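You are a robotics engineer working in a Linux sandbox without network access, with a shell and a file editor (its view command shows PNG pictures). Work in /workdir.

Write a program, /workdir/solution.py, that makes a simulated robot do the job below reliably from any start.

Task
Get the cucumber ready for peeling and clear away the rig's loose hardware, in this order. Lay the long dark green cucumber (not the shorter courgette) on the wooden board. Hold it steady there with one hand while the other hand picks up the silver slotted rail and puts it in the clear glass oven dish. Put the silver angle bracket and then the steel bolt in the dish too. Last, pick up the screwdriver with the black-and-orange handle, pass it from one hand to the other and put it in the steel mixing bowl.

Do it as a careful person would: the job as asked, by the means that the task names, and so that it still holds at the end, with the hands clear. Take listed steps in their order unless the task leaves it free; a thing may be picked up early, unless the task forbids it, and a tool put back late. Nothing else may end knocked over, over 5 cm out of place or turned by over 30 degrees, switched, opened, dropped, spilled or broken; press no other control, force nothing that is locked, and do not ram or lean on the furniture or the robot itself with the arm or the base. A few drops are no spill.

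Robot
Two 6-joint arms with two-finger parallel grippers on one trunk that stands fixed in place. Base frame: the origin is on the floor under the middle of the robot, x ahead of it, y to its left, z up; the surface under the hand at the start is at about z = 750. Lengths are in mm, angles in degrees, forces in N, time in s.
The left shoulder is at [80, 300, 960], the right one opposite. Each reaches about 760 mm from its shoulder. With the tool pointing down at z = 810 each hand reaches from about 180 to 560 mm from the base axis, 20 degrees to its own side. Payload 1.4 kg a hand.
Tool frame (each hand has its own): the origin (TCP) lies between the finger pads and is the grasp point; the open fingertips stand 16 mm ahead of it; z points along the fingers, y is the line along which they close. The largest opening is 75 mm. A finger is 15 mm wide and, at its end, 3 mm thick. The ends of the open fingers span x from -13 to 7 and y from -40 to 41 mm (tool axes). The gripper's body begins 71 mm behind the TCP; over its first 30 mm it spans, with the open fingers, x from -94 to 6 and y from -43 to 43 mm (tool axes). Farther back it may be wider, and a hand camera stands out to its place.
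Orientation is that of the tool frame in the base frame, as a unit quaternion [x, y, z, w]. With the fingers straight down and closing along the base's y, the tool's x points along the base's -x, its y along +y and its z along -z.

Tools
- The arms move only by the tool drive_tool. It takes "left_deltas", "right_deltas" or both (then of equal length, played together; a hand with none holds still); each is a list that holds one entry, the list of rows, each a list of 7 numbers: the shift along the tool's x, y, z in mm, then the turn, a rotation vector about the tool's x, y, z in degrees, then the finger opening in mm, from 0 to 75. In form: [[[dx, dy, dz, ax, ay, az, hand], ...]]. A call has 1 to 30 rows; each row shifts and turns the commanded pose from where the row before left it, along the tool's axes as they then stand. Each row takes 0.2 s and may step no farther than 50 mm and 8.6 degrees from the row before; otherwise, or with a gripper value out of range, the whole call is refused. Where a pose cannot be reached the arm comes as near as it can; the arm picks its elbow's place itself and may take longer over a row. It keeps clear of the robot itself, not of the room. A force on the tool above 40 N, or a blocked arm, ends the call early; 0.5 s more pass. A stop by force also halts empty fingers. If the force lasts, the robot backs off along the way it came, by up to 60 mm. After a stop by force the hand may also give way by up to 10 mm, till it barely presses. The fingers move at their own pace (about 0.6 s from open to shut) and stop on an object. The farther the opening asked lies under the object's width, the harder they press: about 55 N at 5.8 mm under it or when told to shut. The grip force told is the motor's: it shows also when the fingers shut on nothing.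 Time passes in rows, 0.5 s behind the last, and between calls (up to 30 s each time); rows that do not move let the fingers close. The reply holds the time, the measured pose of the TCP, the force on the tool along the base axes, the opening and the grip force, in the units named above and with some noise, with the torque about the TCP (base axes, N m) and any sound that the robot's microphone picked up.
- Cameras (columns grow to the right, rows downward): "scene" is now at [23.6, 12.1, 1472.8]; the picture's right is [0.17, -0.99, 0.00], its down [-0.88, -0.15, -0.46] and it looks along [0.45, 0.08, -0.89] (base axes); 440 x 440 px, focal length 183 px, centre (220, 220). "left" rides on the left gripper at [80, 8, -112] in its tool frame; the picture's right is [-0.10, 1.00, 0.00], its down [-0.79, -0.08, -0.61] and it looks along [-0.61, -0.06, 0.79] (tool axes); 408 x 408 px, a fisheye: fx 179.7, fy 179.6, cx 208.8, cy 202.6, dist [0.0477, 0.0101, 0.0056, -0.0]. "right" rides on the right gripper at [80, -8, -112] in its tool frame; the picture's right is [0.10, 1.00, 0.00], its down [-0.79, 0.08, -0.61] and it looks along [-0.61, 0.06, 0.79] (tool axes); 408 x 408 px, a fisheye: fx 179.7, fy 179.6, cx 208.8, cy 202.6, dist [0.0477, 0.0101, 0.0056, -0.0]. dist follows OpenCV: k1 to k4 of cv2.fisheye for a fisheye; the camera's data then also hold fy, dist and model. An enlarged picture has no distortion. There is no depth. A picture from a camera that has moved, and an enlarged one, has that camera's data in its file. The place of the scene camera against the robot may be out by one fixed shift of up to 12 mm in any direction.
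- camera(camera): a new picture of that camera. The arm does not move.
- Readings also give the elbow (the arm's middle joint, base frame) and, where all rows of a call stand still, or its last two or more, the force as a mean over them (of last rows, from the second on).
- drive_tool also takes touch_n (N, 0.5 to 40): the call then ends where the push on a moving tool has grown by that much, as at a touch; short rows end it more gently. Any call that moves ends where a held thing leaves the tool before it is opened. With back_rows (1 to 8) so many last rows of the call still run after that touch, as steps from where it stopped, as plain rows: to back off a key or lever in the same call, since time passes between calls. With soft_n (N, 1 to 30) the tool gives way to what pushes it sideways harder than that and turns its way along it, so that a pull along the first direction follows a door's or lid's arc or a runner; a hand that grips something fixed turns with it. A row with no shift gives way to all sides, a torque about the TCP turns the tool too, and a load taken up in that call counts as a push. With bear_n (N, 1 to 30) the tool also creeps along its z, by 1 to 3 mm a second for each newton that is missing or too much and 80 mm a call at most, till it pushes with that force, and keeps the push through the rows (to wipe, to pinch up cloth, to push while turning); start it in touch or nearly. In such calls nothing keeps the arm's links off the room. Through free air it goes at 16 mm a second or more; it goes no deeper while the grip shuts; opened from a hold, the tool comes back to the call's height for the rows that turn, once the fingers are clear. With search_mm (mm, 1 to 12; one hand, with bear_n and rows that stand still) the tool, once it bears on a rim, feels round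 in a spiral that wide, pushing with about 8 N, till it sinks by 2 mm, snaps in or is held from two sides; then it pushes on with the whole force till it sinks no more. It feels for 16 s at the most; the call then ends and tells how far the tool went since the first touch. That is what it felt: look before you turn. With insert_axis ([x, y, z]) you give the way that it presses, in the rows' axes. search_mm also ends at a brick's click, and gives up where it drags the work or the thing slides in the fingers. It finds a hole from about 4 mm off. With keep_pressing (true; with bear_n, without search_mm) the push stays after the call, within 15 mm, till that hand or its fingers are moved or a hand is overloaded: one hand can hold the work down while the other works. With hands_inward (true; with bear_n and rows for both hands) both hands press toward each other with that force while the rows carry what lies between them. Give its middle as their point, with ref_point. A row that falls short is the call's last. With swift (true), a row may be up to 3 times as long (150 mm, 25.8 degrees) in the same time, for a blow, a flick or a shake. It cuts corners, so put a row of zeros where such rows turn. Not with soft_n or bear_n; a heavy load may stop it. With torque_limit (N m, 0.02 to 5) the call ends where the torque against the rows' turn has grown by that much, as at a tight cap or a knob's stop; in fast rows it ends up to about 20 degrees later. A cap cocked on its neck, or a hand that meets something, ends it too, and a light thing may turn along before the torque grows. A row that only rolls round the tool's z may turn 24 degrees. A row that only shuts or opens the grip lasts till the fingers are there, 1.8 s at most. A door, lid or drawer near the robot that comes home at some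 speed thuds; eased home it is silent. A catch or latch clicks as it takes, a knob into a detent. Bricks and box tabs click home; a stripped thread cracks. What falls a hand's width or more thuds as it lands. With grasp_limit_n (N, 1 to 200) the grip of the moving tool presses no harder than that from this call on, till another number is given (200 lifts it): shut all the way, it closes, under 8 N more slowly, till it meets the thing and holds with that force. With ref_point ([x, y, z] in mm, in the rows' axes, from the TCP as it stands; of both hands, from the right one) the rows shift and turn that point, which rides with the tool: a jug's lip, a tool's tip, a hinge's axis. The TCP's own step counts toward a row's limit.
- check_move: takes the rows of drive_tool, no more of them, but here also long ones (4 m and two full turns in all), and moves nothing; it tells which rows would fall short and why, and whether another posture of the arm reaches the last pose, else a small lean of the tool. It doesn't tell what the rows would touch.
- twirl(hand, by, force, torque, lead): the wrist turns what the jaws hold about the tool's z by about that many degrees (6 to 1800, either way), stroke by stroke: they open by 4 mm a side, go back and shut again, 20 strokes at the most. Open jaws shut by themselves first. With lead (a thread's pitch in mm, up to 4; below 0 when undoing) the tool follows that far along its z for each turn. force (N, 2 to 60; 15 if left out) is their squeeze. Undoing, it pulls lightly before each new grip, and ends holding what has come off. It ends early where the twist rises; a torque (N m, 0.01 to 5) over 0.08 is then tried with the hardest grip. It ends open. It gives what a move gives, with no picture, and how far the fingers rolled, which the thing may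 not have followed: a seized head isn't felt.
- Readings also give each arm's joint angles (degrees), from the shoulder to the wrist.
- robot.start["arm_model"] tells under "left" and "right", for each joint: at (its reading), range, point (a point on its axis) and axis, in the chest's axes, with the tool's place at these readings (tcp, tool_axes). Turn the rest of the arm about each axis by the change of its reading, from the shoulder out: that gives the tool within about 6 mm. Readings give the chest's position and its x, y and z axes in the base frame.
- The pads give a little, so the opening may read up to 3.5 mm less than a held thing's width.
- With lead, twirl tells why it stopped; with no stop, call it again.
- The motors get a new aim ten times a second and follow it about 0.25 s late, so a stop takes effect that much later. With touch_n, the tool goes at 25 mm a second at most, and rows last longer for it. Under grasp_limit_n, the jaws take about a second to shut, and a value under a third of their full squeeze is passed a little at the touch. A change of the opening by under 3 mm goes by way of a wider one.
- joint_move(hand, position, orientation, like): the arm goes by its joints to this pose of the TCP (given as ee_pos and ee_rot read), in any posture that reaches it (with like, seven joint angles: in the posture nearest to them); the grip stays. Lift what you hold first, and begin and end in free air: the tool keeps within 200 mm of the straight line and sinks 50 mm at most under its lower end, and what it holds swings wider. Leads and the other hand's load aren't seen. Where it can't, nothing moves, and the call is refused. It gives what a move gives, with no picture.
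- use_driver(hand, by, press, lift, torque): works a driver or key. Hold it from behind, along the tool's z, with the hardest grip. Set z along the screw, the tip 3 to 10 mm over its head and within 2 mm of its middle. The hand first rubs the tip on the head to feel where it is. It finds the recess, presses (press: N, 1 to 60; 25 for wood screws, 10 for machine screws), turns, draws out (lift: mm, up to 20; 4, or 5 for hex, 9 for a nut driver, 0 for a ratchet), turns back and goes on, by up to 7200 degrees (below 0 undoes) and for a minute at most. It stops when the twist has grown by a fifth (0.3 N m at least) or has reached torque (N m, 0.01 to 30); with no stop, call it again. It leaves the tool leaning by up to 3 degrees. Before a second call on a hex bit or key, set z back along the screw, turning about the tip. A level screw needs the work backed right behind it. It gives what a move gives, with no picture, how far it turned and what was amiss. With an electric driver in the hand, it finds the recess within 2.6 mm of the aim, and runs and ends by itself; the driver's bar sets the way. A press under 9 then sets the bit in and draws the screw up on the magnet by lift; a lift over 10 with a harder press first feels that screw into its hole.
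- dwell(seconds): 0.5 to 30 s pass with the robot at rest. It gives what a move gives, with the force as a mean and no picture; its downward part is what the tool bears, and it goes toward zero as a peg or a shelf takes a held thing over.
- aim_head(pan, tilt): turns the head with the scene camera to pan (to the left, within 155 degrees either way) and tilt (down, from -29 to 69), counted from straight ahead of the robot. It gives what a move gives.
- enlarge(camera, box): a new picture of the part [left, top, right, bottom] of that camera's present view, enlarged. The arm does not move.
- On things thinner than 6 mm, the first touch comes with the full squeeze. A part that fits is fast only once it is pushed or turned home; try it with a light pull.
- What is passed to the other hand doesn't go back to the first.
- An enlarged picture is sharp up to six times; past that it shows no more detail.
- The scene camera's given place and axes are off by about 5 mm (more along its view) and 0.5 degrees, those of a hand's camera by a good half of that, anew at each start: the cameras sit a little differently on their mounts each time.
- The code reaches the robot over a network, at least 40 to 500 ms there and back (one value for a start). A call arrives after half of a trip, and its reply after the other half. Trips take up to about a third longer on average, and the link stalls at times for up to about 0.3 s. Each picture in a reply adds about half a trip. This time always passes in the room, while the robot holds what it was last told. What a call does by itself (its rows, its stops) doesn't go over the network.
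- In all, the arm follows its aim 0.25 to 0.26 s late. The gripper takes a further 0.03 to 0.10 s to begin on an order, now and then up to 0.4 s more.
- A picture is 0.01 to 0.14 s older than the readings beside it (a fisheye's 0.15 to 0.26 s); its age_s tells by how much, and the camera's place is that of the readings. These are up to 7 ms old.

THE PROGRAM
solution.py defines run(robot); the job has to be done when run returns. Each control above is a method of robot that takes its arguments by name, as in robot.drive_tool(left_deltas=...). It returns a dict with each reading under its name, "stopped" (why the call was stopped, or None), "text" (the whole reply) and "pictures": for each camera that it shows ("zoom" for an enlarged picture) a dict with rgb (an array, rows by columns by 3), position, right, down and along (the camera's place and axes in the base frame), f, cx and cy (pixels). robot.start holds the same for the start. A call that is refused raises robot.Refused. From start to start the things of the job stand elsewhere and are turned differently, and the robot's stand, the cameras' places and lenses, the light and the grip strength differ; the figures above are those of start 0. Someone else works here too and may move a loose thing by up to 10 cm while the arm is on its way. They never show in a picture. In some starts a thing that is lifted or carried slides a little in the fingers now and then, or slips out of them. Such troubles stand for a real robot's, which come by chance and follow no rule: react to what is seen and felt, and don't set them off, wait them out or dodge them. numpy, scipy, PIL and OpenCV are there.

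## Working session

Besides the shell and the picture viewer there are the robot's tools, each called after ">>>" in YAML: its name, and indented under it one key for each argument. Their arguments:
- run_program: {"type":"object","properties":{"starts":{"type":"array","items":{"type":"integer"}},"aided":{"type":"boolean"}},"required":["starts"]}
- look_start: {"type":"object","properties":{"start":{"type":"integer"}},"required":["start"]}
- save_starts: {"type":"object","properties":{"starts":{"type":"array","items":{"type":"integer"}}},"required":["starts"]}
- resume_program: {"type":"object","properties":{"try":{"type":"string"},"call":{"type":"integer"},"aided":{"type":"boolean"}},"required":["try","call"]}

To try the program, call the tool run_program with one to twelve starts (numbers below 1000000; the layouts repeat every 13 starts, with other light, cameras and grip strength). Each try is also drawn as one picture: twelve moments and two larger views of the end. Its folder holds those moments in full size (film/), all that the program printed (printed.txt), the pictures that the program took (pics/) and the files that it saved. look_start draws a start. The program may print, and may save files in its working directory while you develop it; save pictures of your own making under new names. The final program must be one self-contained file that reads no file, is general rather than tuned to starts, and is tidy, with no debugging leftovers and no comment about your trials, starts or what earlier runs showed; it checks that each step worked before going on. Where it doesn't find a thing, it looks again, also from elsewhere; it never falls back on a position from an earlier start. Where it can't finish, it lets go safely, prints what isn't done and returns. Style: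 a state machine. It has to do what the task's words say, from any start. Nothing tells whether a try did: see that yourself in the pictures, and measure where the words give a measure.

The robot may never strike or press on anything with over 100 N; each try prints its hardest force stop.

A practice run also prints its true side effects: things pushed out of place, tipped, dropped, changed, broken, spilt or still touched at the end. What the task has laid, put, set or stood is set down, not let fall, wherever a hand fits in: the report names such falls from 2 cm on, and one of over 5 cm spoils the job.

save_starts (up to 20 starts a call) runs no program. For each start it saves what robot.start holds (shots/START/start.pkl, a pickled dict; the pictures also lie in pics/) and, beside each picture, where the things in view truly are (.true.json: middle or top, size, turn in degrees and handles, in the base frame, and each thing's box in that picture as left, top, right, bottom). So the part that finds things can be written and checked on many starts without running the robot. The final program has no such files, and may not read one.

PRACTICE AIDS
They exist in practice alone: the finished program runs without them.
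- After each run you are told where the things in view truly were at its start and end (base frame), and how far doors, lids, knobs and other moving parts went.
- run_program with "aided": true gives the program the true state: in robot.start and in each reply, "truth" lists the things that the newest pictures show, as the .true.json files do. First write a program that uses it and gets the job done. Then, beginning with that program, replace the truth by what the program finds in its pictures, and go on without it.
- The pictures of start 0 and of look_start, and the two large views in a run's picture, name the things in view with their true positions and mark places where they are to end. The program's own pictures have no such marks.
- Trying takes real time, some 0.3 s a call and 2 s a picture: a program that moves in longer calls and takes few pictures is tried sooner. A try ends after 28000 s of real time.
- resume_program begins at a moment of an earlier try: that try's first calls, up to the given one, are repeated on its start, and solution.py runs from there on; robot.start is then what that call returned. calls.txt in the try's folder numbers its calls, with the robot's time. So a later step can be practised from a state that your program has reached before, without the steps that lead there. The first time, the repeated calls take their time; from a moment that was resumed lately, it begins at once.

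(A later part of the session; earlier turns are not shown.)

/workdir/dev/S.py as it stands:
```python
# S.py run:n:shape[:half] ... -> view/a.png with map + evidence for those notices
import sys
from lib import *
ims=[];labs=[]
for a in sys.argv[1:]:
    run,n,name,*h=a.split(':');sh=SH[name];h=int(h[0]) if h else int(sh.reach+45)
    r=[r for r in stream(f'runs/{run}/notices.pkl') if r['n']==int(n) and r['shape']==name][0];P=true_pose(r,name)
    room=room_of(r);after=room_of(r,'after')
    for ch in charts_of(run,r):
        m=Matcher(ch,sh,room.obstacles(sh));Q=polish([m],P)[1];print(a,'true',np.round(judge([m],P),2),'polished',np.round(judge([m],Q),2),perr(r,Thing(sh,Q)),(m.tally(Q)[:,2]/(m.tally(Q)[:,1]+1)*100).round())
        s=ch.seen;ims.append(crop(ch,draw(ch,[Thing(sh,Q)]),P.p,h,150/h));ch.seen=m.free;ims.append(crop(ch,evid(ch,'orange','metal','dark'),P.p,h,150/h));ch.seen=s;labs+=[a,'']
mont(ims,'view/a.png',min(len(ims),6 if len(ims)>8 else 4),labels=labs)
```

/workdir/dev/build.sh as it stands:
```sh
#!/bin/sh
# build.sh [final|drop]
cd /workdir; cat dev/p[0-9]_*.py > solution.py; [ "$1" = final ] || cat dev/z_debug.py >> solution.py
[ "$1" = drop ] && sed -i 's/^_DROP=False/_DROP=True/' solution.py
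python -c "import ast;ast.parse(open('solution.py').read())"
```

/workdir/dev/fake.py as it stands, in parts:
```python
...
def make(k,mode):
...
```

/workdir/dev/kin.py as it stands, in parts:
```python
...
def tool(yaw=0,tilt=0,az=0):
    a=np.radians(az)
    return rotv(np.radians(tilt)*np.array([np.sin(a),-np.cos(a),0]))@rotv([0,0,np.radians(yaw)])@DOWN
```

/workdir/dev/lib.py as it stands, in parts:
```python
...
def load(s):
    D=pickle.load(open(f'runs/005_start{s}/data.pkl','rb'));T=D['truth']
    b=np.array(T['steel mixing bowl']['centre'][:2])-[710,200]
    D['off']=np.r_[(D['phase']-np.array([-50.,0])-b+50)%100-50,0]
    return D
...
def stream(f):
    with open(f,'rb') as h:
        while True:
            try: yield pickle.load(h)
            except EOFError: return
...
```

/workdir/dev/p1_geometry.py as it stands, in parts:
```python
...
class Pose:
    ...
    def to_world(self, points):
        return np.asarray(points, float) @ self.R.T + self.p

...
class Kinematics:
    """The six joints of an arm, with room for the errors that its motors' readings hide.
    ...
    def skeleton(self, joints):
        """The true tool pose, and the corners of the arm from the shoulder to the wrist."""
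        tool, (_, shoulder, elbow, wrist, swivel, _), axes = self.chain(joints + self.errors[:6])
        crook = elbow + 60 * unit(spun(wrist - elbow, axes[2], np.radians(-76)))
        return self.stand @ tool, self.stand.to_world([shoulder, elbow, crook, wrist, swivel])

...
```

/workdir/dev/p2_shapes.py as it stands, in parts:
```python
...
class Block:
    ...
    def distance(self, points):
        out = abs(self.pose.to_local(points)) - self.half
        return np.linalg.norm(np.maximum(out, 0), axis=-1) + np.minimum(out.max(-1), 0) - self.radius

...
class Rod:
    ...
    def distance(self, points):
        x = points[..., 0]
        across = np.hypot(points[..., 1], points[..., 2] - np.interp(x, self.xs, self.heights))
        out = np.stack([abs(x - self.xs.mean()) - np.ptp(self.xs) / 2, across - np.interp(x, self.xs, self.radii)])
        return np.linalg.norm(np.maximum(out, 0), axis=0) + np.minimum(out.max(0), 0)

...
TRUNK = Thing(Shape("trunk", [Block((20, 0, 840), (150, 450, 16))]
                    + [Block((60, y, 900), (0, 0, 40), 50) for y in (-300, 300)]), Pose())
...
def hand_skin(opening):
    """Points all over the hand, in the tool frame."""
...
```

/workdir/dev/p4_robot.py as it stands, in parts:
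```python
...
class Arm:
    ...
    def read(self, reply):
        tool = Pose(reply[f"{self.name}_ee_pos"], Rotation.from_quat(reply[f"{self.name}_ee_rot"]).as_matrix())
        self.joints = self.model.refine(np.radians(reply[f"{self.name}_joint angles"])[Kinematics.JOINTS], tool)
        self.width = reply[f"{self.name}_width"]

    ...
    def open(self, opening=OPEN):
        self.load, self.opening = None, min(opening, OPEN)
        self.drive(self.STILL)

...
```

View /workdir/view/a.png

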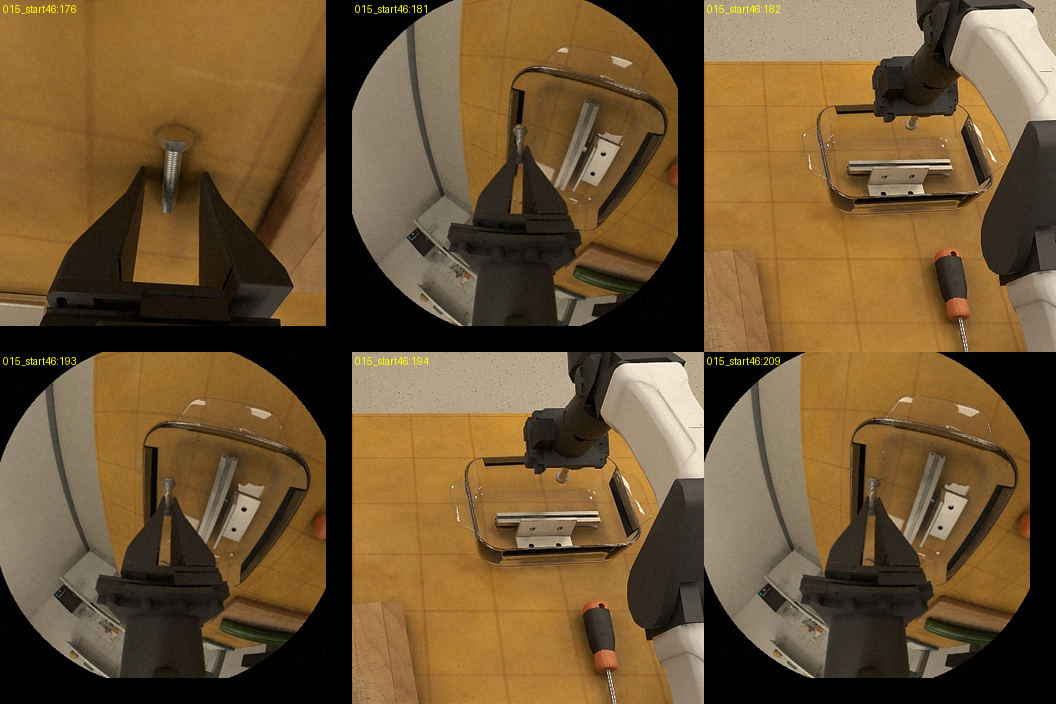

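```bash
cd /workdir; dev/build.sh; grep -c "_DROP=False" solution.py
```

```text
1
```

>>> run_program:
  starts: [46,39,48,41]
  aided: true

```text
start 46: the program ran to its end; ended at 478 s after 312 calls; force stops 0; side effects: none; picture: runs/016_start46/film.png
truly, at the start (base frame, mm): cucumber middle [298.0, 344.0, 774.0], turned 125.0 degrees; board top [324.0, 35.0, 772.0], turned -174.0 degrees; slotted rail middle [431.0, -222.0, 760.0], turned 90.0 degrees; oven dish middle [653.0, -283.0, 780.0], turned -87.0 degrees; angle bracket middle [430.0, -253.0, 770.0], turned 90.0 degrees; bolt middle [415.0, -150.0, 759.0], turned 6.0 degrees; cross screwdriver middle [400.0, -330.0, 765.0], turned -180.0 degrees; steel mixing bowl middle [660.0, 200.0, 800.0], turned 90.0 degrees; bottle gourd middle [332.0, -502.0, 794.0], turned 151.0 degrees; wooden board middle [324.0, 35.0, 761.0], turned -174.0 degrees; courgette middle [700.0, 395.0, 776.0], turned 178.0 degrees; produce tray middle [690.0, 435.0, 759.0], turned -179.0 degrees; sizing gauge middle [300.0, 630.0, 868.0], turned 90.0 degrees; aubergine middle [690.0, 475.0, 794.0], turned -177.0 degrees; gauge plunger middle [300.0, 630.0, 1057.0], slid to -0.0 (shut 0.0, open 123.0)
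truly, at the end (base frame, mm): cucumber middle [331.0, 35.0, 796.0], turned -167.0 degrees; board top [324.0, 35.0, 772.0], turned -174.0 degrees; slotted rail middle [657.0, -290.0, 766.0], turned -177.0 degrees; oven dish middle [653.0, -283.0, 780.0], turned -87.0 degrees; angle bracket middle [612.0, -279.0, 776.0], turned 2.0 degrees; bolt middle [702.0, -331.0, 765.0], turned 76.0 degrees; cross screwdriver middle [659.0, 243.0, 814.0], turned 111.0 degrees; steel mixing bowl middle [661.0, 200.0, 800.0], turned 91.0 degrees; bottle gourd middle [332.0, -502.0, 794.0], turned 151.0 degrees; gauge plunger middle [300.0, 630.0, 1057.0], slid to -0.0 (shut 0.0, open 123.0); sizing gauge middle [300.0, 630.0, 868.0], turned 90.0 degrees; wooden board middle [324.0, 35.0, 761.0], turned -174.0 degrees; produce tray middle [690.0, 435.0, 759.0], turned -179.0 degrees
truly, parts that move: gauge plunger slides from 0 (shut) to 123 (open) mm: -0 at the start, -0 to -0 on the way, -0 at the end
The job is done.

start 39: the program ran to its end; ended at 609 s after 402 calls; force stops 0; side effects: none; picture: runs/016_start39/film.png
truly, at the start (base frame, mm): cucumber middle [330.0, 365.0, 774.0], turned 39.0 degrees; board top [470.0, 20.0, 772.0], turned 180.0 degrees; slotted rail middle [481.0, -222.0, 760.0], turned 90.0 degrees; oven dish middle [680.0, -266.0, 780.0], turned 96.0 degrees; angle bracket middle [480.0, -253.0, 770.0], turned 90.0 degrees; bolt middle [341.0, -147.0, 759.0], turned -145.0 degrees; cross screwdriver middle [450.0, -330.0, 765.0], turned -180.0 degrees; steel mixing bowl middle [710.0, 200.0, 800.0], turned 90.0 degrees; bottle gourd middle [382.0, -502.0, 794.0], turned 151.0 degrees; wooden board middle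 [470.0, 20.0, 761.0], turned 180.0 degrees; sizing gauge middle [350.0, 630.0, 868.0], turned 90.0 degrees; gauge plunger middle [350.0, 630.0, 1057.0], slid to -0.0 (shut 0.0, open 123.0); produce tray middle [740.0, 435.0, 759.0], turned -179.0 degrees; courgette middle [750.0, 395.0, 776.0], turned 178.0 degrees; aubergine middle [740.0, 475.0, 794.0], turned -177.0 degrees
truly, at the end (base frame, mm): cucumber middle [467.0, 18.0, 796.0], turned -1.0 degrees; board top [470.0, 20.0, 772.0], turned 180.0 degrees; slotted rail middle [729.0, -263.0, 766.0], turned 18.0 degrees; oven dish middle [680.0, -266.0, 780.0], turned 96.0 degrees; angle bracket middle [660.0, -264.0, 776.0], turned 94.0 degrees; bolt middle [662.0, -315.0, 765.0], turned 168.0 degrees; cross screwdriver middle [732.0, 171.0, 813.0], turned -47.0 degrees; steel mixing bowl middle [710.0, 200.0, 800.0], turned 90.0 degrees; bottle gourd middle [382.0, -502.0, 794.0], turned 151.0 degrees; gauge plunger middle [350.0, 630.0, 1057.0], slid to -0.0 (shut 0.0, open 123.0); sizing gauge middle [350.0, 630.0, 868.0], turned 90.0 degrees; wooden board middle [470.0, 20.0, 761.0], turned 180.0 degrees
truly, parts that move: gauge plunger slides from 0 (shut) to 123 (open) mm: -0 at the start, -0 to -0 on the way, -0 at the end
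Setback: the dish does not stay in its place.
Setback: the screwdriver slipped out of the right hand.
The job is done.

start 48: the program ran to its end; ended at 462 s after 307 calls; force stops 0; side effects: cross screwdriver was let fall 2 cm into its place; picture: runs/016_start48/film.png
truly, at the start (base frame, mm): cucumber middle [370.0, 312.0, 774.0], turned 130.0 degrees; board top [470.0, 20.0, 772.0], turned 180.0 degrees; slotted rail middle [481.0, -222.0, 760.0], turned 90.0 degrees; oven dish middle [680.0, -250.0, 780.0], turned 90.0 degrees; angle bracket middle [480.0, -253.0, 770.0], turned 90.0 degrees; bolt middle [455.0, -171.0, 759.0], turned 154.0 degrees; cross screwdriver middle [416.0, -335.0, 765.0], turned -171.0 degrees; steel mixing bowl middle [710.0, 200.0, 800.0], turned 90.0 degrees; bottle gourd middle [382.0, -502.0, 794.0], turned 151.0 degrees; wooden board middle [470.0, 20.0, 761.0], turned 180.0 degrees; sizing gauge middle [350.0, 630.0, 868.0], turned 90.0 degrees; gauge plunger middle [350.0, 630.0, 1057.0], slid to -0.0 (shut 0.0, open 123.0); produce tray middle [740.0, 435.0, 759.0], turned -179.0 degrees; courgette middle [750.0, 395.0, 776.0], turned 178.0 degrees; aubergine middle [740.0, 475.0, 794.0], turned -177.0 degrees
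truly, at the end (base frame, mm): cucumber middle [471.0, 18.0, 796.0], turned 180.0 degrees; board top [470.0, 20.0, 772.0], turned 180.0 degrees; slotted rail middle [710.0, -237.0, 766.0], turned 171.0 degrees; oven dish middle [680.0, -250.0, 780.0], turned 90.0 degrees; angle bracket middle [666.0, -299.0, 776.0], turned -1.0 degrees; cross screwdriver middle [716.0, 163.0, 811.0], turned -82.0 degrees; steel mixing bowl middle [710.0, 200.0, 800.0], turned 90.0 degrees; bottle gourd middle [382.0, -502.0, 794.0], turned 151.0 degrees; gauge plunger middle [350.0, 630.0, 1057.0], slid to -0.0 (shut 0.0, open 123.0); sizing gauge middle [350.0, 630.0, 868.0], turned 90.0 degrees; wooden board middle [470.0, 20.0, 761.0], turned 180.0 degrees
truly, parts that move: gauge plunger slides from 0 (shut) to 123 (open) mm: -0 at the start, -0 to -0 on the way, -0 at the end
Setback: the screwdriver slipped out of the right hand.
The job is done.

start 41: the program ran to its end; ended at 370 s after 267 calls; force stops 0; side effects: screwdriver was dragged, not carried; picture: runs/016_start41/film.png
truly, at the start (base frame, mm): cucumber middle [274.0, 394.0, 774.0], turned 123.0 degrees; board top [470.0, 70.0, 772.0], turned 180.0 degrees; slotted rail middle [481.0, -172.0, 760.0], turned 90.0 degrees; oven dish middle [679.0, -318.0, 780.0], turned -96.0 degrees; angle bracket middle [430.0, -107.0, 770.0], turned -45.0 degrees; bolt middle [532.0, -105.0, 759.0], turned 134.0 degrees; cross screwdriver middle [381.0, -275.0, 765.0], turned -5.0 degrees; steel mixing bowl middle [710.0, 250.0, 800.0], turned 90.0 degrees; bottle gourd middle [382.0, -452.0, 794.0], turned 151.0 degrees; wooden board middle [470.0, 70.0, 761.0], turned 180.0 degrees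; sizing gauge middle [350.0, 680.0, 868.0], turned 90.0 degrees; courgette middle [750.0, 445.0, 776.0], turned 178.0 degrees; produce tray middle [740.0, 485.0, 759.0], turned -179.0 degrees; gauge plunger middle [350.0, 680.0, 1057.0], slid to -0.0 (shut 0.0, open 123.0); aubergine middle [740.0, 525.0, 794.0], turned -177.0 degrees
truly, at the end (base frame, mm): cucumber middle [472.0, 68.0, 796.0], turned 180.0 degrees; board top [470.0, 70.0, 772.0], turned 180.0 degrees; slotted rail middle [686.0, -334.0, 766.0], turned 153.0 degrees; oven dish middle [679.0, -318.0, 780.0], turned -96.0 degrees; angle bracket middle [652.0, -302.0, 776.0], turned -19.0 degrees; bolt middle [654.0, -243.0, 765.0], turned -174.0 degrees; cross screwdriver middle [363.0, -332.0, 765.0], turned -7.0 degrees; steel mixing bowl middle [710.0, 250.0, 800.0], turned 90.0 degrees; bottle gourd middle [382.0, -452.0, 794.0], turned 151.0 degrees; wooden board middle [470.0, 70.0, 761.0], turned 180.0 degrees; gauge plunger middle [350.0, 680.0, 1057.0], slid to -0.0 (shut 0.0, open 123.0); sizing gauge middle [350.0, 680.0, 868.0], turned 90.0 degrees
truly, parts that move: gauge plunger slides from 0 (shut) to 123 (open) mm: -0 at the start, -0 to -0 on the way, -0 at the end
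Setback: the right hand cannot get at the screwdriver.
Setback: the right hand cannot get at the screwdriver.
Setback: the right hand cannot get at the screwdriver.
Setback: the right hand cannot get at the screwdriver.
Setback: the right hand cannot get at the screwdriver.
Setback: the right hand cannot get at the screwdriver.
Setback: the right hand cannot get at the screwdriver.
Setback: the right hand cannot get at the screwdriver.
Setback: the right hand cannot get at the screwdriver.
Not done: pass the screwdriver from hand to hand and put it in the bowl.
```

```bash
cd /workdir; python dev/A.py 016 1100; grep -n "== \(FIND\|PICK\) screw" runs/016_start41/log.txt | head -3 | cut -c1-60; dev/L 016_start41 180 216 "notice \(cucumber\|dish\)"
```

```text
016_start39 20:cucuNONE | 112:rail held [1 -1 7] yaw-0 tilt35/36 | 127:rail held [1 -1 14] yaw0 tilt37/36 | 142:rail held [3 -2 20] yaw1 tilt40/36 | 153:!! TROUBLE the dish does not stay in its place | 157:rail held [7 -1 26] yaw1 tilt43/35 | 172:rail held [7 -2 26] yaw1 tilt42/35 | 187:rail held [6 -1 25] yaw0 tilt43/37 | 202:rail held [7 -1 27] yaw0 tilt44/37 | 322:STOP stopped in row 10 (right hand): the held thing left the tool; the commanded pose is now the measured one  | 323:!! TROUBLE the screwdriver slipped out of the right hand | 376:scre held [2 7 9] yaw-1 tilt145/48
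016_start41 198:TRUTH moved cross screwdriver [381.0, -275.0, 765.0] -> [363.0, -332.0, 765.0] -7.0 22 | 204:TEXT right hand out of reach, approached as far as the arm can: row 2 (row 2: the arm would meet the robot's b | 205:TEXT right hand out of reach, approached as far as the arm can: row 1 (row 1: the arm would meet the robot's b | 205:scre right feel [312 -270 770] left 20.8 err [-0.6 0.3  | 209:!! TROUBLE the right hand cannot get at the screwdriver | 218:!! TROUBLE the right hand cannot get at the screwdriver | 225:!! TROUBLE the right hand cannot get at the screwdriver | 232:!! TROUBLE the right hand cannot get at the screwdriver | 239:!! TROUBLE the right hand cannot get at the screwdriver | 246:!! TROUBLE the right hand cannot get at the screwdriver | 253:!! TROUBLE the right hand cannot get at the screwdriver | 260:!! TROUBLE the right hand cannot get at the screwdriver | 267:!! TROUBLE the right hand cannot get at the screwdriver
016_start46 285:scre held [2 -8 14] yaw1 tilt132/45
016_start48 125:TRUTH moved bolt [455.0, -171.0, 759.0] -> [397.0, -164.0, 759.0] 153.0 0 | 226:STOP stopped in row 12 (right hand): the held thing left the tool; the commanded pose is now the measured one  | 227:!! TROUBLE the screwdriver slipped out of the right hand | 261:scre slide [0.8 0 -4.6 0 1 0 ] [-1 4 6] yaw-5 tilt176/80 | 265:scre slide [0 0 0 0 0 0] [-1 4 6] yaw-5 tilt176/80 | 282:scre held [-1 1 8] yaw-10 tilt107/57
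186:[191 276s cpu24] == FIND screwdriver
187:[191 276s cpu24] == PICK screwdriver
213:[211 316s cpu35] == FIND screwdriver
[184] right feel [652 -252 794] left 0.0 err [-0.4 -0.1 1.2]
[185] right glide [652 -252 778] err [-1.4 0 -4.1] 0.6 F [-7.0, -0.1, 1.2]
[186] right grip 22 -> 22.2 0.1
[187] right glide [653 -251 792] err [1.5 -0.6 -1.2] 0.3 F [2.1, -0.1, -3.2]
[188] right glide [654 -251 852] err [-1.3 -0.8 -0.3] 0.2 F [0.5, -0.3, -1.3]
[189] right grip 75 -> 74.7 0.1
[189] == CHECK bolt
[190] right look [0 0 0] [0 0 0] 
[191] notice bolt True [662 -246 756] -170 v0.63 m0.86 err [-1 2 -0] yaw 4 tilt 0/0
[191] == FIND screwdriver
[191] == PICK screwdriver
[192] right travel [311 -268 840] lean24 yaw-7 err [-0 1.4 -2.9] q [10 -7 146 17 97 12]
[193] right grip 75 -> 74.7 0.1
[194] right look [0.3 -0.5 0.9] [0.1 -0.2 0.1] 
[195] notice screwdriver True [388 -276 750] -5 v1.00 m0.85 err [0 0 1] yaw 0 tilt 0/0
[196] right grip 60 -> 59.7 0.0
[197] right glide [312 -270 840] err [1 -0.7 0.8] 0.4 F [-1.3, 1.5, -1.2]
[198] TRUTH moved cross screwdriver [381.0, -275.0, 765.0] -> [363.0, -332.0, 765.0] -7.0 22
[201] right feel [312 -270 807] left 0.0 err [-0.7 0.4 -0.7]
[204] TEXT right hand out of reach, approached as far as the arm can: row 2 (row 2: the arm would meet the robot's body; short by 6.0 mm and 0.0 degre
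[204] right glide [312 -270 779] err [-0.5 0.2 11.6] 0.3 F [0.0, 1.8, 1.9]
[205] TEXT right hand out of reach, approached as far as the arm can: row 1 (row 1: the arm would meet the robot's body; short by 5.0 mm and 0.0 degre
[205] right glide [311 -270 785] err [-0.1 0.1 5 ] 0.0 F [0.0, 1.7, 1.4]
[205] right feel [312 -270 770] left 20.8 err [-0.6 0.3 20.8]
[205] descend False [312 -270 770] lean24 yaw-5 at [-76 0 20] err [13 59 1] yaw 2 tilt 22/0
[206] right glide [311 -270 840] err [1 -0.1 -0.5] 0.2 F [0.1, -0.1, -1.7]
[206] right travel [312 -270 840] lean24 yaw-5 err [0.4 0.2 -0.5] q [10 -7 146 18 96 9]
[207] right grip 75 -> 74.7 0.1
[208] right look [-0.2 0.3 -0 ] [0 -0.1 0.1] 
[209] notice screwdriver True [370 -334 750] -7 v0.91 m0.88 err [1 -0 1] yaw 0 tilt 22/0
[209] !! TROUBLE the right hand cannot get at the screwdriver
[209] == RECOVER screwdriver
[209] left travel [300 320 960] lean0 yaw-0 err [-0.8 -1.7 -1.7] q [-5 4 106 72 89 -3]
[211] right travel [230 -450 950] lean0 yaw-0 err [0.3 0.4 -2.5] q [-34 -3 114 69 91 -37]
[211] == FIND screwdriver
[211] right travel [230 -450 950] lean0 yaw-0 err [0.3 0.4 -2.5] q [-34 -3 114 69 91 -37]
[211] left travel [300 320 960] lean0 yaw-0 err [-0.8 -1.7 -1.7] q [-5 4 106 72 89 -3]
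```

```bash
cd /workdir; dev/L 016_start39 104 130 "notice \(cucumber\|bolt\|screw\|bracket\)"; echo ...; dev/L 016_start39 185 222 "notice \(cucumber\|bolt\|screw\|bracket\)"; python dev/S.py 016_start39:113:dish:220 016_start39:120:dish:220 2>&1 | tail -3
```

```text
[108] notice dish True [683 -263 750] 94 v1.00 m0.89 err [2 3 0] yaw -2 tilt 0/0
[111] right travel [699 -211 860] lean49 yaw-101 err [-1.8 -0.1 -0.7] q [13 64 46 37 126 89]
[112] right look [0 0 0] [0 0 0] held err [1 -1 7] yaw -0 tilt 35/36
[113] notice dish True [666 -263 750] 96 v0.39 m0.99 err [4 20 0] yaw 0 tilt 0/0
[116] right travel [230 -450 950] lean0 yaw-0 err [0.4 0.4 0.8] q [-36 -2 114 69 88 -38]
[123] notice dish True [683 -262 750] 95 v1.00 m0.87 err [2 2 0] yaw -1 tilt 0/0
[126] right travel [699 -211 860] lean49 yaw-100 err [-1.9 -0.7 -0.3] q [13 63 48 36 125 88]
[127] right look [0 0 0] [0 0 0] held err [1 -1 14] yaw 0 tilt 37/36
[128] notice dish True [666 -264 750] 96 v0.40 m0.99 err [3 20 0] yaw 0 tilt 0/0
...
[186] right travel [699 -211 860] lean49 yaw-101 err [1.1 -2.4 6.1] q [13 63 46 36 126 88]
[187] right look [0 0 0] [0 0 0] held err [6 -1 25] yaw 0 tilt 43/37
[188] notice dish True [665 -263 750] 95 v0.41 m1.00 err [3 21 0] yaw -1 tilt 0/0
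[191] right travel [230 -450 950] lean0 yaw-0 err [1.3 -0.7 0.4] q [-36 -1 114 69 88 -39]
[198] notice dish True [683 -262 750] 95 v1.00 m0.88 err [3 2 0] yaw -1 tilt 0/0
[201] right travel [699 -210 860] lean49 yaw-100 err [1.7 -1.8 11 ] q [13 63 45 37 127 88]
[202] right look [0 0 0] [0 0 0] held err [7 -1 27] yaw 0 tilt 44/37
[203] notice dish True [683 -262 750] 95 v0.37 m0.96 err [3 2 0] yaw -1 tilt 0/0
[203] set_down [699 -210 784] lean49 yaw-100 low 762.1
[204] right glide [699 -210 860] err [3.1 -4.8 7 ] 2.2 F [2.2, 2.4, 3.5]
[205] right glide [699 -210 860] err [1.8 -4.8 4 ] 2.1 F [-1.7, 1.1, 4.3]
[206] right glide [701 -214 854] err [1.3 1 6.2] 0.6 F [-1.2, 0.3, 5.3]
[208] right glide [700 -214 845] err [-7.6 7.6 -25.6] 3.7 F [-12.5, -3.5, 0.8]
[209] right glide [700 -213 835] err [-3.3 3.6 -4.2] 2.3 F [-2.4, 0.1, -2.9]
[211] right glide [699 -211 815] err [-2.5 -2.2 -1.3] 1.2 F [-2.3, -1.4, 0.9]
[212] right glide [699 -211 806] err [-1.5 -3.6 5.4] 1.7 F [-7.0, -1.4, 4.7]
[213] right glide [697 -214 803] err [2.4 0.1 3 ] 0.8 F [-9.8, -1.9, 3.0]
[214] right glide [699 -210 796] err [4.1 -2 4.6] 1.7 F [-2.6, 1.4, 4.4]
[215] right glide [703 -212 793] err [1.9 1.4 3.5] 0.7 F [-5.7, 0.3, 3.9]
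[215] right feel [699 -210 796] left 0.0 err [5.8 -0.1 0.2]
[216] right glide [699 -210 796] err [6 -0.4 2.5] 1.6 F [5.8, 3.1, 0.8]
[217] right glide [699 -210 796] err [4.2 3 3.6] 1.6 F [7.1, 2.5, 0.4]
[218] right glide [699 -210 796] err [3.2 2.6 2.6] 1.2 F [-5.2, -0.8, 2.5]
[219] right glide [699 -210 780] err [4.4 2 15.1] 1.9 F [-5.2, -1.5, 4.2]
[220] right grip 33 -> 33.0 0.1
[221] right glide [695 -206 794] err [-5.9 -1.3 -13.7] 2.0 F [-0.1, 0.5, -1.6]
[222] right glide [689 -208 841] err [-1.5 -1.4 -3.8] 0.7 F [-9.1, -2.2, -2.4]
    r=[r for r in stream(f'runs/{run}/notices.pkl') if r['n']==int(n) and r['shape']==name][0];P=true_pose(r,name)
      ~~~~~~~~~~~~~~~~~~~~~~~~~~~~~~~~~~~~~~~~~~~~~~~~~~~~~~~~~~~~~~~~~~~~~~~~~~~~~~~~~~~~~^^^
IndexError: list index out of range
```

```bash
cd /workdir; cat > dev/D.py <<'E'
# D.py run from to : drives with a load (index = order of drive calls mapped to call numbers)
import sys,pickle,numpy as np
run=sys.argv[1];a,b=map(int,sys.argv[2:4])
calls=[int(l.split()[0]) for l in open(f'runs/{run}/calls.txt') if 'drive_tool' in l]
with open(f'runs/{run}/drives.pkl','rb') as h:
    pickle.load(h)
    for n in calls:
        try: d=pickle.load(h)
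        except EOFError: break
        if a<=n<=b:
            k=[x for x in d['k'] if x.endswith('deltas')][0];s=k[:-7];r=d['r']
            print(n,f"{r['clock']:.0f}s",s[0],len(d['k'][k][0]),np.round(r[s+'_ee_pos']).astype(int),'w',r[s+'_width'],'g',r[s+'_grasp_force'],'F',np.round(r[s+'_force']).astype(int),list(d['load'].values()),(r['stopped'] or '')[:20])
E
python dev/D.py 016_start39 318 325; python dev/D.py 016_start48 221 228; python dev/D.py 016_start39 98 160 | grep rail | cut -c1-60; dev/L 016_start39 321 350 | grep "screw" | cut -c1-120;  dev/L 016_start48 226 300 | grep "screw\|left g\|set_down\|left feel" | cut -c1-120
```

```text
320 475s r 3 [ 519 -334  766] w 32.6 g 55.5 F [-1  0  2] [] 
321 477s l 3 [296 316 962] w 59.8 g 0.0 F [1 0 0] ['screwdriver'] 
322 482s r 10 [ 519 -334  920] w 0.0 g 42.5 F [4 0 2] ['screwdriver'] stopped in row 10 (r
323 483s r 3 [ 519 -334  920] w 0.0 g 41.9 F [2 0 2] ['screwdriver'] 
324 484s r 3 [ 517 -334  919] w 13.9 g 0.1 F [-5  1 -1] [] 
325 489s r 18 [ 229 -448  946] w 13.9 g 0.0 F [2 0 0] [] 
223 320s r 3 [ 480 -324  768] w 32.6 g 55.6 F [2 0 3] [] 
224 322s l 3 [299 321 959] w 59.9 g 0.1 F [ 0  0 -1] ['screwdriver'] 
225 325s r 3 [ 480 -324  796] w 32.6 g 56.1 F [ 0  0 -2] ['screwdriver'] 
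226 328s r 16 [ 414 -144  827] w 0.0 g 41.1 F [ 2  0 -1] ['screwdriver'] stopped in row 12 (r
227 329s r 3 [ 414 -144  827] w 0.0 g 41.2 F [1 0 0] ['screwdriver'] 
228 330s r 3 [ 414 -144  827] w 14.1 g 0.1 F [-3  0  0] [] 
99 128s r 3 [ 694 -204  898] w 19.4 g 55.2 F [-8 -3 -2] ['ra
100 134s r 30 [ 226 -444  962] w 19.4 g 54.9 F [ 3 -1  1] ['
101 135s r 2 [ 226 -449  948] w 19.4 g 55.2 F [ 1  2 -1] ['r
109 142s r 2 [ 226 -448  965] w 19.4 g 54.6 F [ 0  0 -2] ['r
110 148s r 30 [ 695 -214  892] w 19.4 g 54.9 F [2 0 0] ['rai
111 150s r 3 [ 693 -214  856] w 19.4 g 54.9 F [5 1 0] ['rail
114 152s r 3 [ 690 -215  890] w 19.4 g 54.7 F [ 0 -1 -3] ['r
115 159s r 30 [ 227 -446  964] w 19.4 g 54.5 F [ 3 -1  0] ['
116 160s r 2 [ 227 -448  947] w 19.4 g 54.7 F [0 0 0] ['rail
124 167s r 3 [ 226 -448  966] w 19.4 g 55.1 F [ 1  1 -3] ['r
125 174s r 30 [ 695 -214  892] w 19.4 g 54.6 F [-9 -2 -1] ['
126 175s r 3 [ 693 -215  857] w 19.4 g 54.6 F [ 0 -1  1] ['r
129 178s r 3 [ 691 -216  887] w 19.4 g 54.7 F [ 1  0 -3] ['r
130 184s r 30 [ 227 -444  967] w 19.4 g 54.3 F [ 2 -1  0] ['
131 186s r 3 [ 225 -447  945] w 19.4 g 55.4 F [0 1 0] ['rail
139 193s r 3 [ 225 -447  968] w 19.4 g 54.9 F [ 0  1 -2] ['r
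140 200s r 30 [ 694 -216  888] w 19.4 g 54.9 F [-5 -2  0] ['
141 201s r 3 [ 694 -214  854] w 19.4 g 55.2 F [-11  -5  -2] 
144 204s r 4 [ 693 -215  895] w 19.4 g 55.3 F [ 0  0 -4] ['r
145 210s r 30 [ 228 -448  966] w 19.4 g 54.6 F [3 0 0] ['rai
146 211s r 3 [ 226 -448  946] w 19.4 g 54.6 F [0 1 1] ['rail
154 218s r 3 [ 224 -447  966] w 19.4 g 54.6 F [ 2  0 -3] ['r
155 225s r 30 [ 696 -212  894] w 19.4 g 55.3 F [1 0 0] ['rai
156 226s r 3 [ 692 -215  853] w 19.4 g 54.7 F [-2 -1  1] ['r
159 229s r 4 [ 691 -215  892] w 19.4 g 54.4 F [ 1  0 -3] ['r
160 236s r 30 [ 224 -444  963] w 19.4 g 54.7 F [ 2 -2  2] ['
[323] !! TROUBLE the screwdriver slipped out of the right hand
[323] == RECOVER screwdriver
[325] == FIND screwdriver
[332] notice screwdriver True [464 -332 750] 179 v1.00 m0.83 err [-1 2 1] yaw 2 tilt 22/0
[332] == PICK screwdriver
[336] notice screwdriver True [463 -331 750] 178 v0.98 m0.85 err [-1 0 1] yaw 1 tilt 22/0
[348] == HAND_OVER screwdriver
[227] !! TROUBLE the screwdriver slipped out of the right hand
[227] == RECOVER screwdriver
[230] == FIND screwdriver
[237] notice screwdriver True [391 -231 750] -158 v1.00 m0.79 err [-0 5 4] yaw 3 tilt 101/0
[237] == PICK screwdriver
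[241] notice screwdriver True [391 -229 750] -158 v1.00 m0.82 err [-1 3 4] yaw 3 tilt 101/0
[254] == HAND_OVER screwdriver
[255] left grip 60 -> 59.9 0.1
[266] left glide [387 217 890] err [1.6 -0.9 0.5] 0.2 F [-1.0, 0.3, 2.6]
[271] left feel [387 195 852] left 0.0 err [-0.1 -0.8 0.1]
[272] left grip 0 -> 26.3 56.1
[275] left grip 0 -> 26.3 56.5
[278] == PLACE screwdriver
[283] set_down [705 183 825] lean53 yaw-86 low 763.7
[284] left glide [705 183 933] err [-0 0.7 -0.8] 0.2 F [0.2, 0.8, 0.9]
[285] left glide [705 184 921] err [-0.3 0.3 -3.7] 0.5 F [2.7, -0.2, 1.3]
[293] left feel [705 183 837] left 0.0 err [-0.3 -0.3 -2.2]
[294] left glide [705 183 828] err [1.4 -0.1 2.4] 0.5 F [-2.4, -0.2, 0.7]
[295] left grip 40 -> 40.3 0.0
[296] left glide [706 183 845] err [3.2 -0.4 6 ] 1.5 F [-0.3, -0.6, -2.4]
[297] left glide [709 183 944] err [-0.3 -0.4 -0.7] 0.3 F [-0.4, 0.0, -2.4]
[298] left grip 75 -> 75.1 0.0
[298] == CHECK screwdriver
[300] == REVIEW screwdriver
```

```bash
cd /workdir; grep -n "== PLACE bolt" runs/016_start46/log.txt | cut -c1-40; n=$(grep "== PLACE bolt" runs/016_start46/log.txt | sed 's/\[//; s/ .*//'); dev/L 016_start46 $n $((n+24)); cat > dev/t5.py <<'E'
from fake import *
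j,_=make(2,0);a=j.right
ds=[d for d in stream('runs/016_start41/drives.pkl')];calls=[int(l.split()[0]) for l in open('runs/016_start41/calls.txt') if 'drive_tool' in l]
m=Kinematics(ds[0]['arm_model']['right'],ds[0]['chest position']);a.model=m
for n,d in zip(calls,ds[1:]):
    if n in (203,204,205):
        a.read(d['r']);tool,c=m.skeleton(a.joints);P=tool.to_world(hand_skin(60));dd=TRUNK.distance(P,200)
        print(n,tool.p.round(),'hand-trunk',dd.min().round(),P[dd.argmin()].round(),'corners',c.round().tolist(),TRUNK.distance(np.linspace(c[2],c[4],9),300).round())
E
OMP_NUM_THREADS=1 python dev/t5.py; grep -h "would meet" runs/01*/log.txt | cut -c1-250 | head -5;  grep -l "would meet" runs/01*/log.txt
```

```text
177:[183 259s cpu20] == PLACE bolt
[183] right grip 0 -> 8.1 57.1
[183] == PLACE bolt
[186] right travel [685 -227 861] lean38 yaw-79 err [-3.5 -1.4 -15.8] q [8 61 48 36 110 74]
[187] right look [0 0 0] [0 0 0] held err [4 2 1] yaw 0 tilt 29/29
[188] notice dish True [625 -282 750] 92 v0.30 m0.96 err [2 21 0] yaw -1 tilt 0/0
[189] right travel [230 -450 950] lean0 yaw-0 err [-0.4 2.6 2 ] q [-36 -6 116 64 89 -36]
[189] left travel [300 320 960] lean0 yaw-0 err [-0.6 -1.2 0.1] q [-4 6 104 72 89 -6]
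[196] notice dish True [643 -280 750] 92 v0.89 m0.89 err [3 3 0] yaw -1 tilt 0/0
[196] notice gauge False [294 633 750] 0 v0.24 m0.96 err [1 3 90] yaw 0 tilt 0/0
[196] notice cucumber True [320 33 772] -167 v0.97 m0.96 err [2 1 0] yaw 0 tilt 0/0
[196] notice screwdriver True [394 -330 750] -180 v1.00 m0.83 err [-0 1 1] yaw 0 tilt 0/0
[196] left travel [300 320 960] lean0 yaw-0 err [-0.6 -1.2 0.1] q [-4 6 104 72 89 -6]
[197] right travel [685 -227 861] lean38 yaw-79 err [-1.2 -1.1 -2 ] q [8 60 48 35 110 74]
[198] right look [0 0 0] [0 0 0] held err [-0 2 1] yaw 1 tilt 32/30
[199] notice dish True [626 -280 750] 93 v0.40 m0.84 err [4 20 0] yaw 0 tilt 0/0
[200] right travel [230 -450 950] lean0 yaw-0 err [-0.4 1.4 -1.4] q [-36 -5 116 64 90 -35]
[200] left travel [300 320 960] lean0 yaw-0 err [-0.6 -1.2 0.1] q [-4 6 104 72 89 -6]
[207] notice dish True [644 -280 750] 92 v0.89 m0.87 err [3 2 0] yaw -1 tilt 0/0
[207] notice gauge False [294 633 750] 0 v0.24 m0.96 err [1 3 90] yaw 0 tilt 0/0
[207] notice cucumber True [320 33 772] -167 v0.97 m0.96 err [2 1 0] yaw 0 tilt 0/0
[207] notice screwdriver True [394 -330 750] -180 v1.00 m0.83 err [-0 1 1] yaw 0 tilt 0/0
[207] left travel [300 320 960] lean0 yaw-0 err [-0.6 -1.2 0.1] q [-4 6 104 72 89 -6]
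203 [ 305. -268.  789.] hand-trunk 3.0 [ 172. -278.  858.] corners [[80.0, -297.0, 960.0], [95.0, -294.0, 1223.0], [149.0, -285.0, 1249.0], [252.0, -268.0, 1027.0], [316.0, -257.0, 974.0]] [272. 246. 224. 207. 195. 189. 190. 197. 188.]
204 [ 305. -268.  789.] hand-trunk 3.0 [ 172. -279.  858.] corners [[80.0, -297.0, 960.0], [95.0, -294.0, 1223.0], [149.0, -285.0, 1249.0], [252.0, -268.0, 1027.0], [316.0, -257.0, 974.0]] [272. 246. 224. 207. 195. 189. 190. 197. 188.]
205 [ 305. -268.  789.] hand-trunk 3.0 [ 172. -279.  858.] corners [[80.0, -297.0, 960.0], [95.0, -294.0, 1223.0], [149.0, -285.0, 1249.0], [252.0, -268.0, 1027.0], [316.0, -257.0, 974.0]] [272. 246. 224. 207. 195. 189. 190. 197. 188.]
[204 304s cpu33]    TEXT right hand out of reach, approached as far as the arm can: row 2 (row 2: the arm would meet the robot's body; short by 6.0 mm and 0.0 degrees)
[205 305s cpu33]    TEXT right hand out of reach, approached as far as the arm can: row 1 (row 1: the arm would meet the robot's body; short by 5.0 mm and 0.0 degrees)
runs/016_start41/log.txt
```

```bash
cd /workdir; ls; ls dev; wc -l dev/p*.py
```

```text
dev
pics
runs
shots
solution.py
start0
view
A.py
D.py
L
P.py
R.py
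S.py
a1.py
a10.py
a2.py
a3.py
a4.py
a5.py
a6.py
a7.py
a8.py
a9.py
b1.py
base.py
base2.py
build.sh
c1.py
c2.py
c3.py
c4.py
c5.py
c6.py
c7.py
c8.py
d1.py
d2.py
d3.py
d4.py
ed.py
fake.py
final_v1.py
geo.py
grid.py
kin.py
lib.py
mont.py
p1_geometry.py
p2_shapes.py
p3_vision.py
p4_robot.py
p5_planning.py
p6_job.py
t1.py
t2.py
t3.py
t4.py
t5.py
x1.py
x2.py
x3.py
x4.py
z_debug.py
  359 dev/p1_geometry.py
  201 dev/p2_shapes.py
  290 dev/p3_vision.py
  239 dev/p4_robot.py
  210 dev/p5_planning.py
  559 dev/p6_job.py
 1858 total
```

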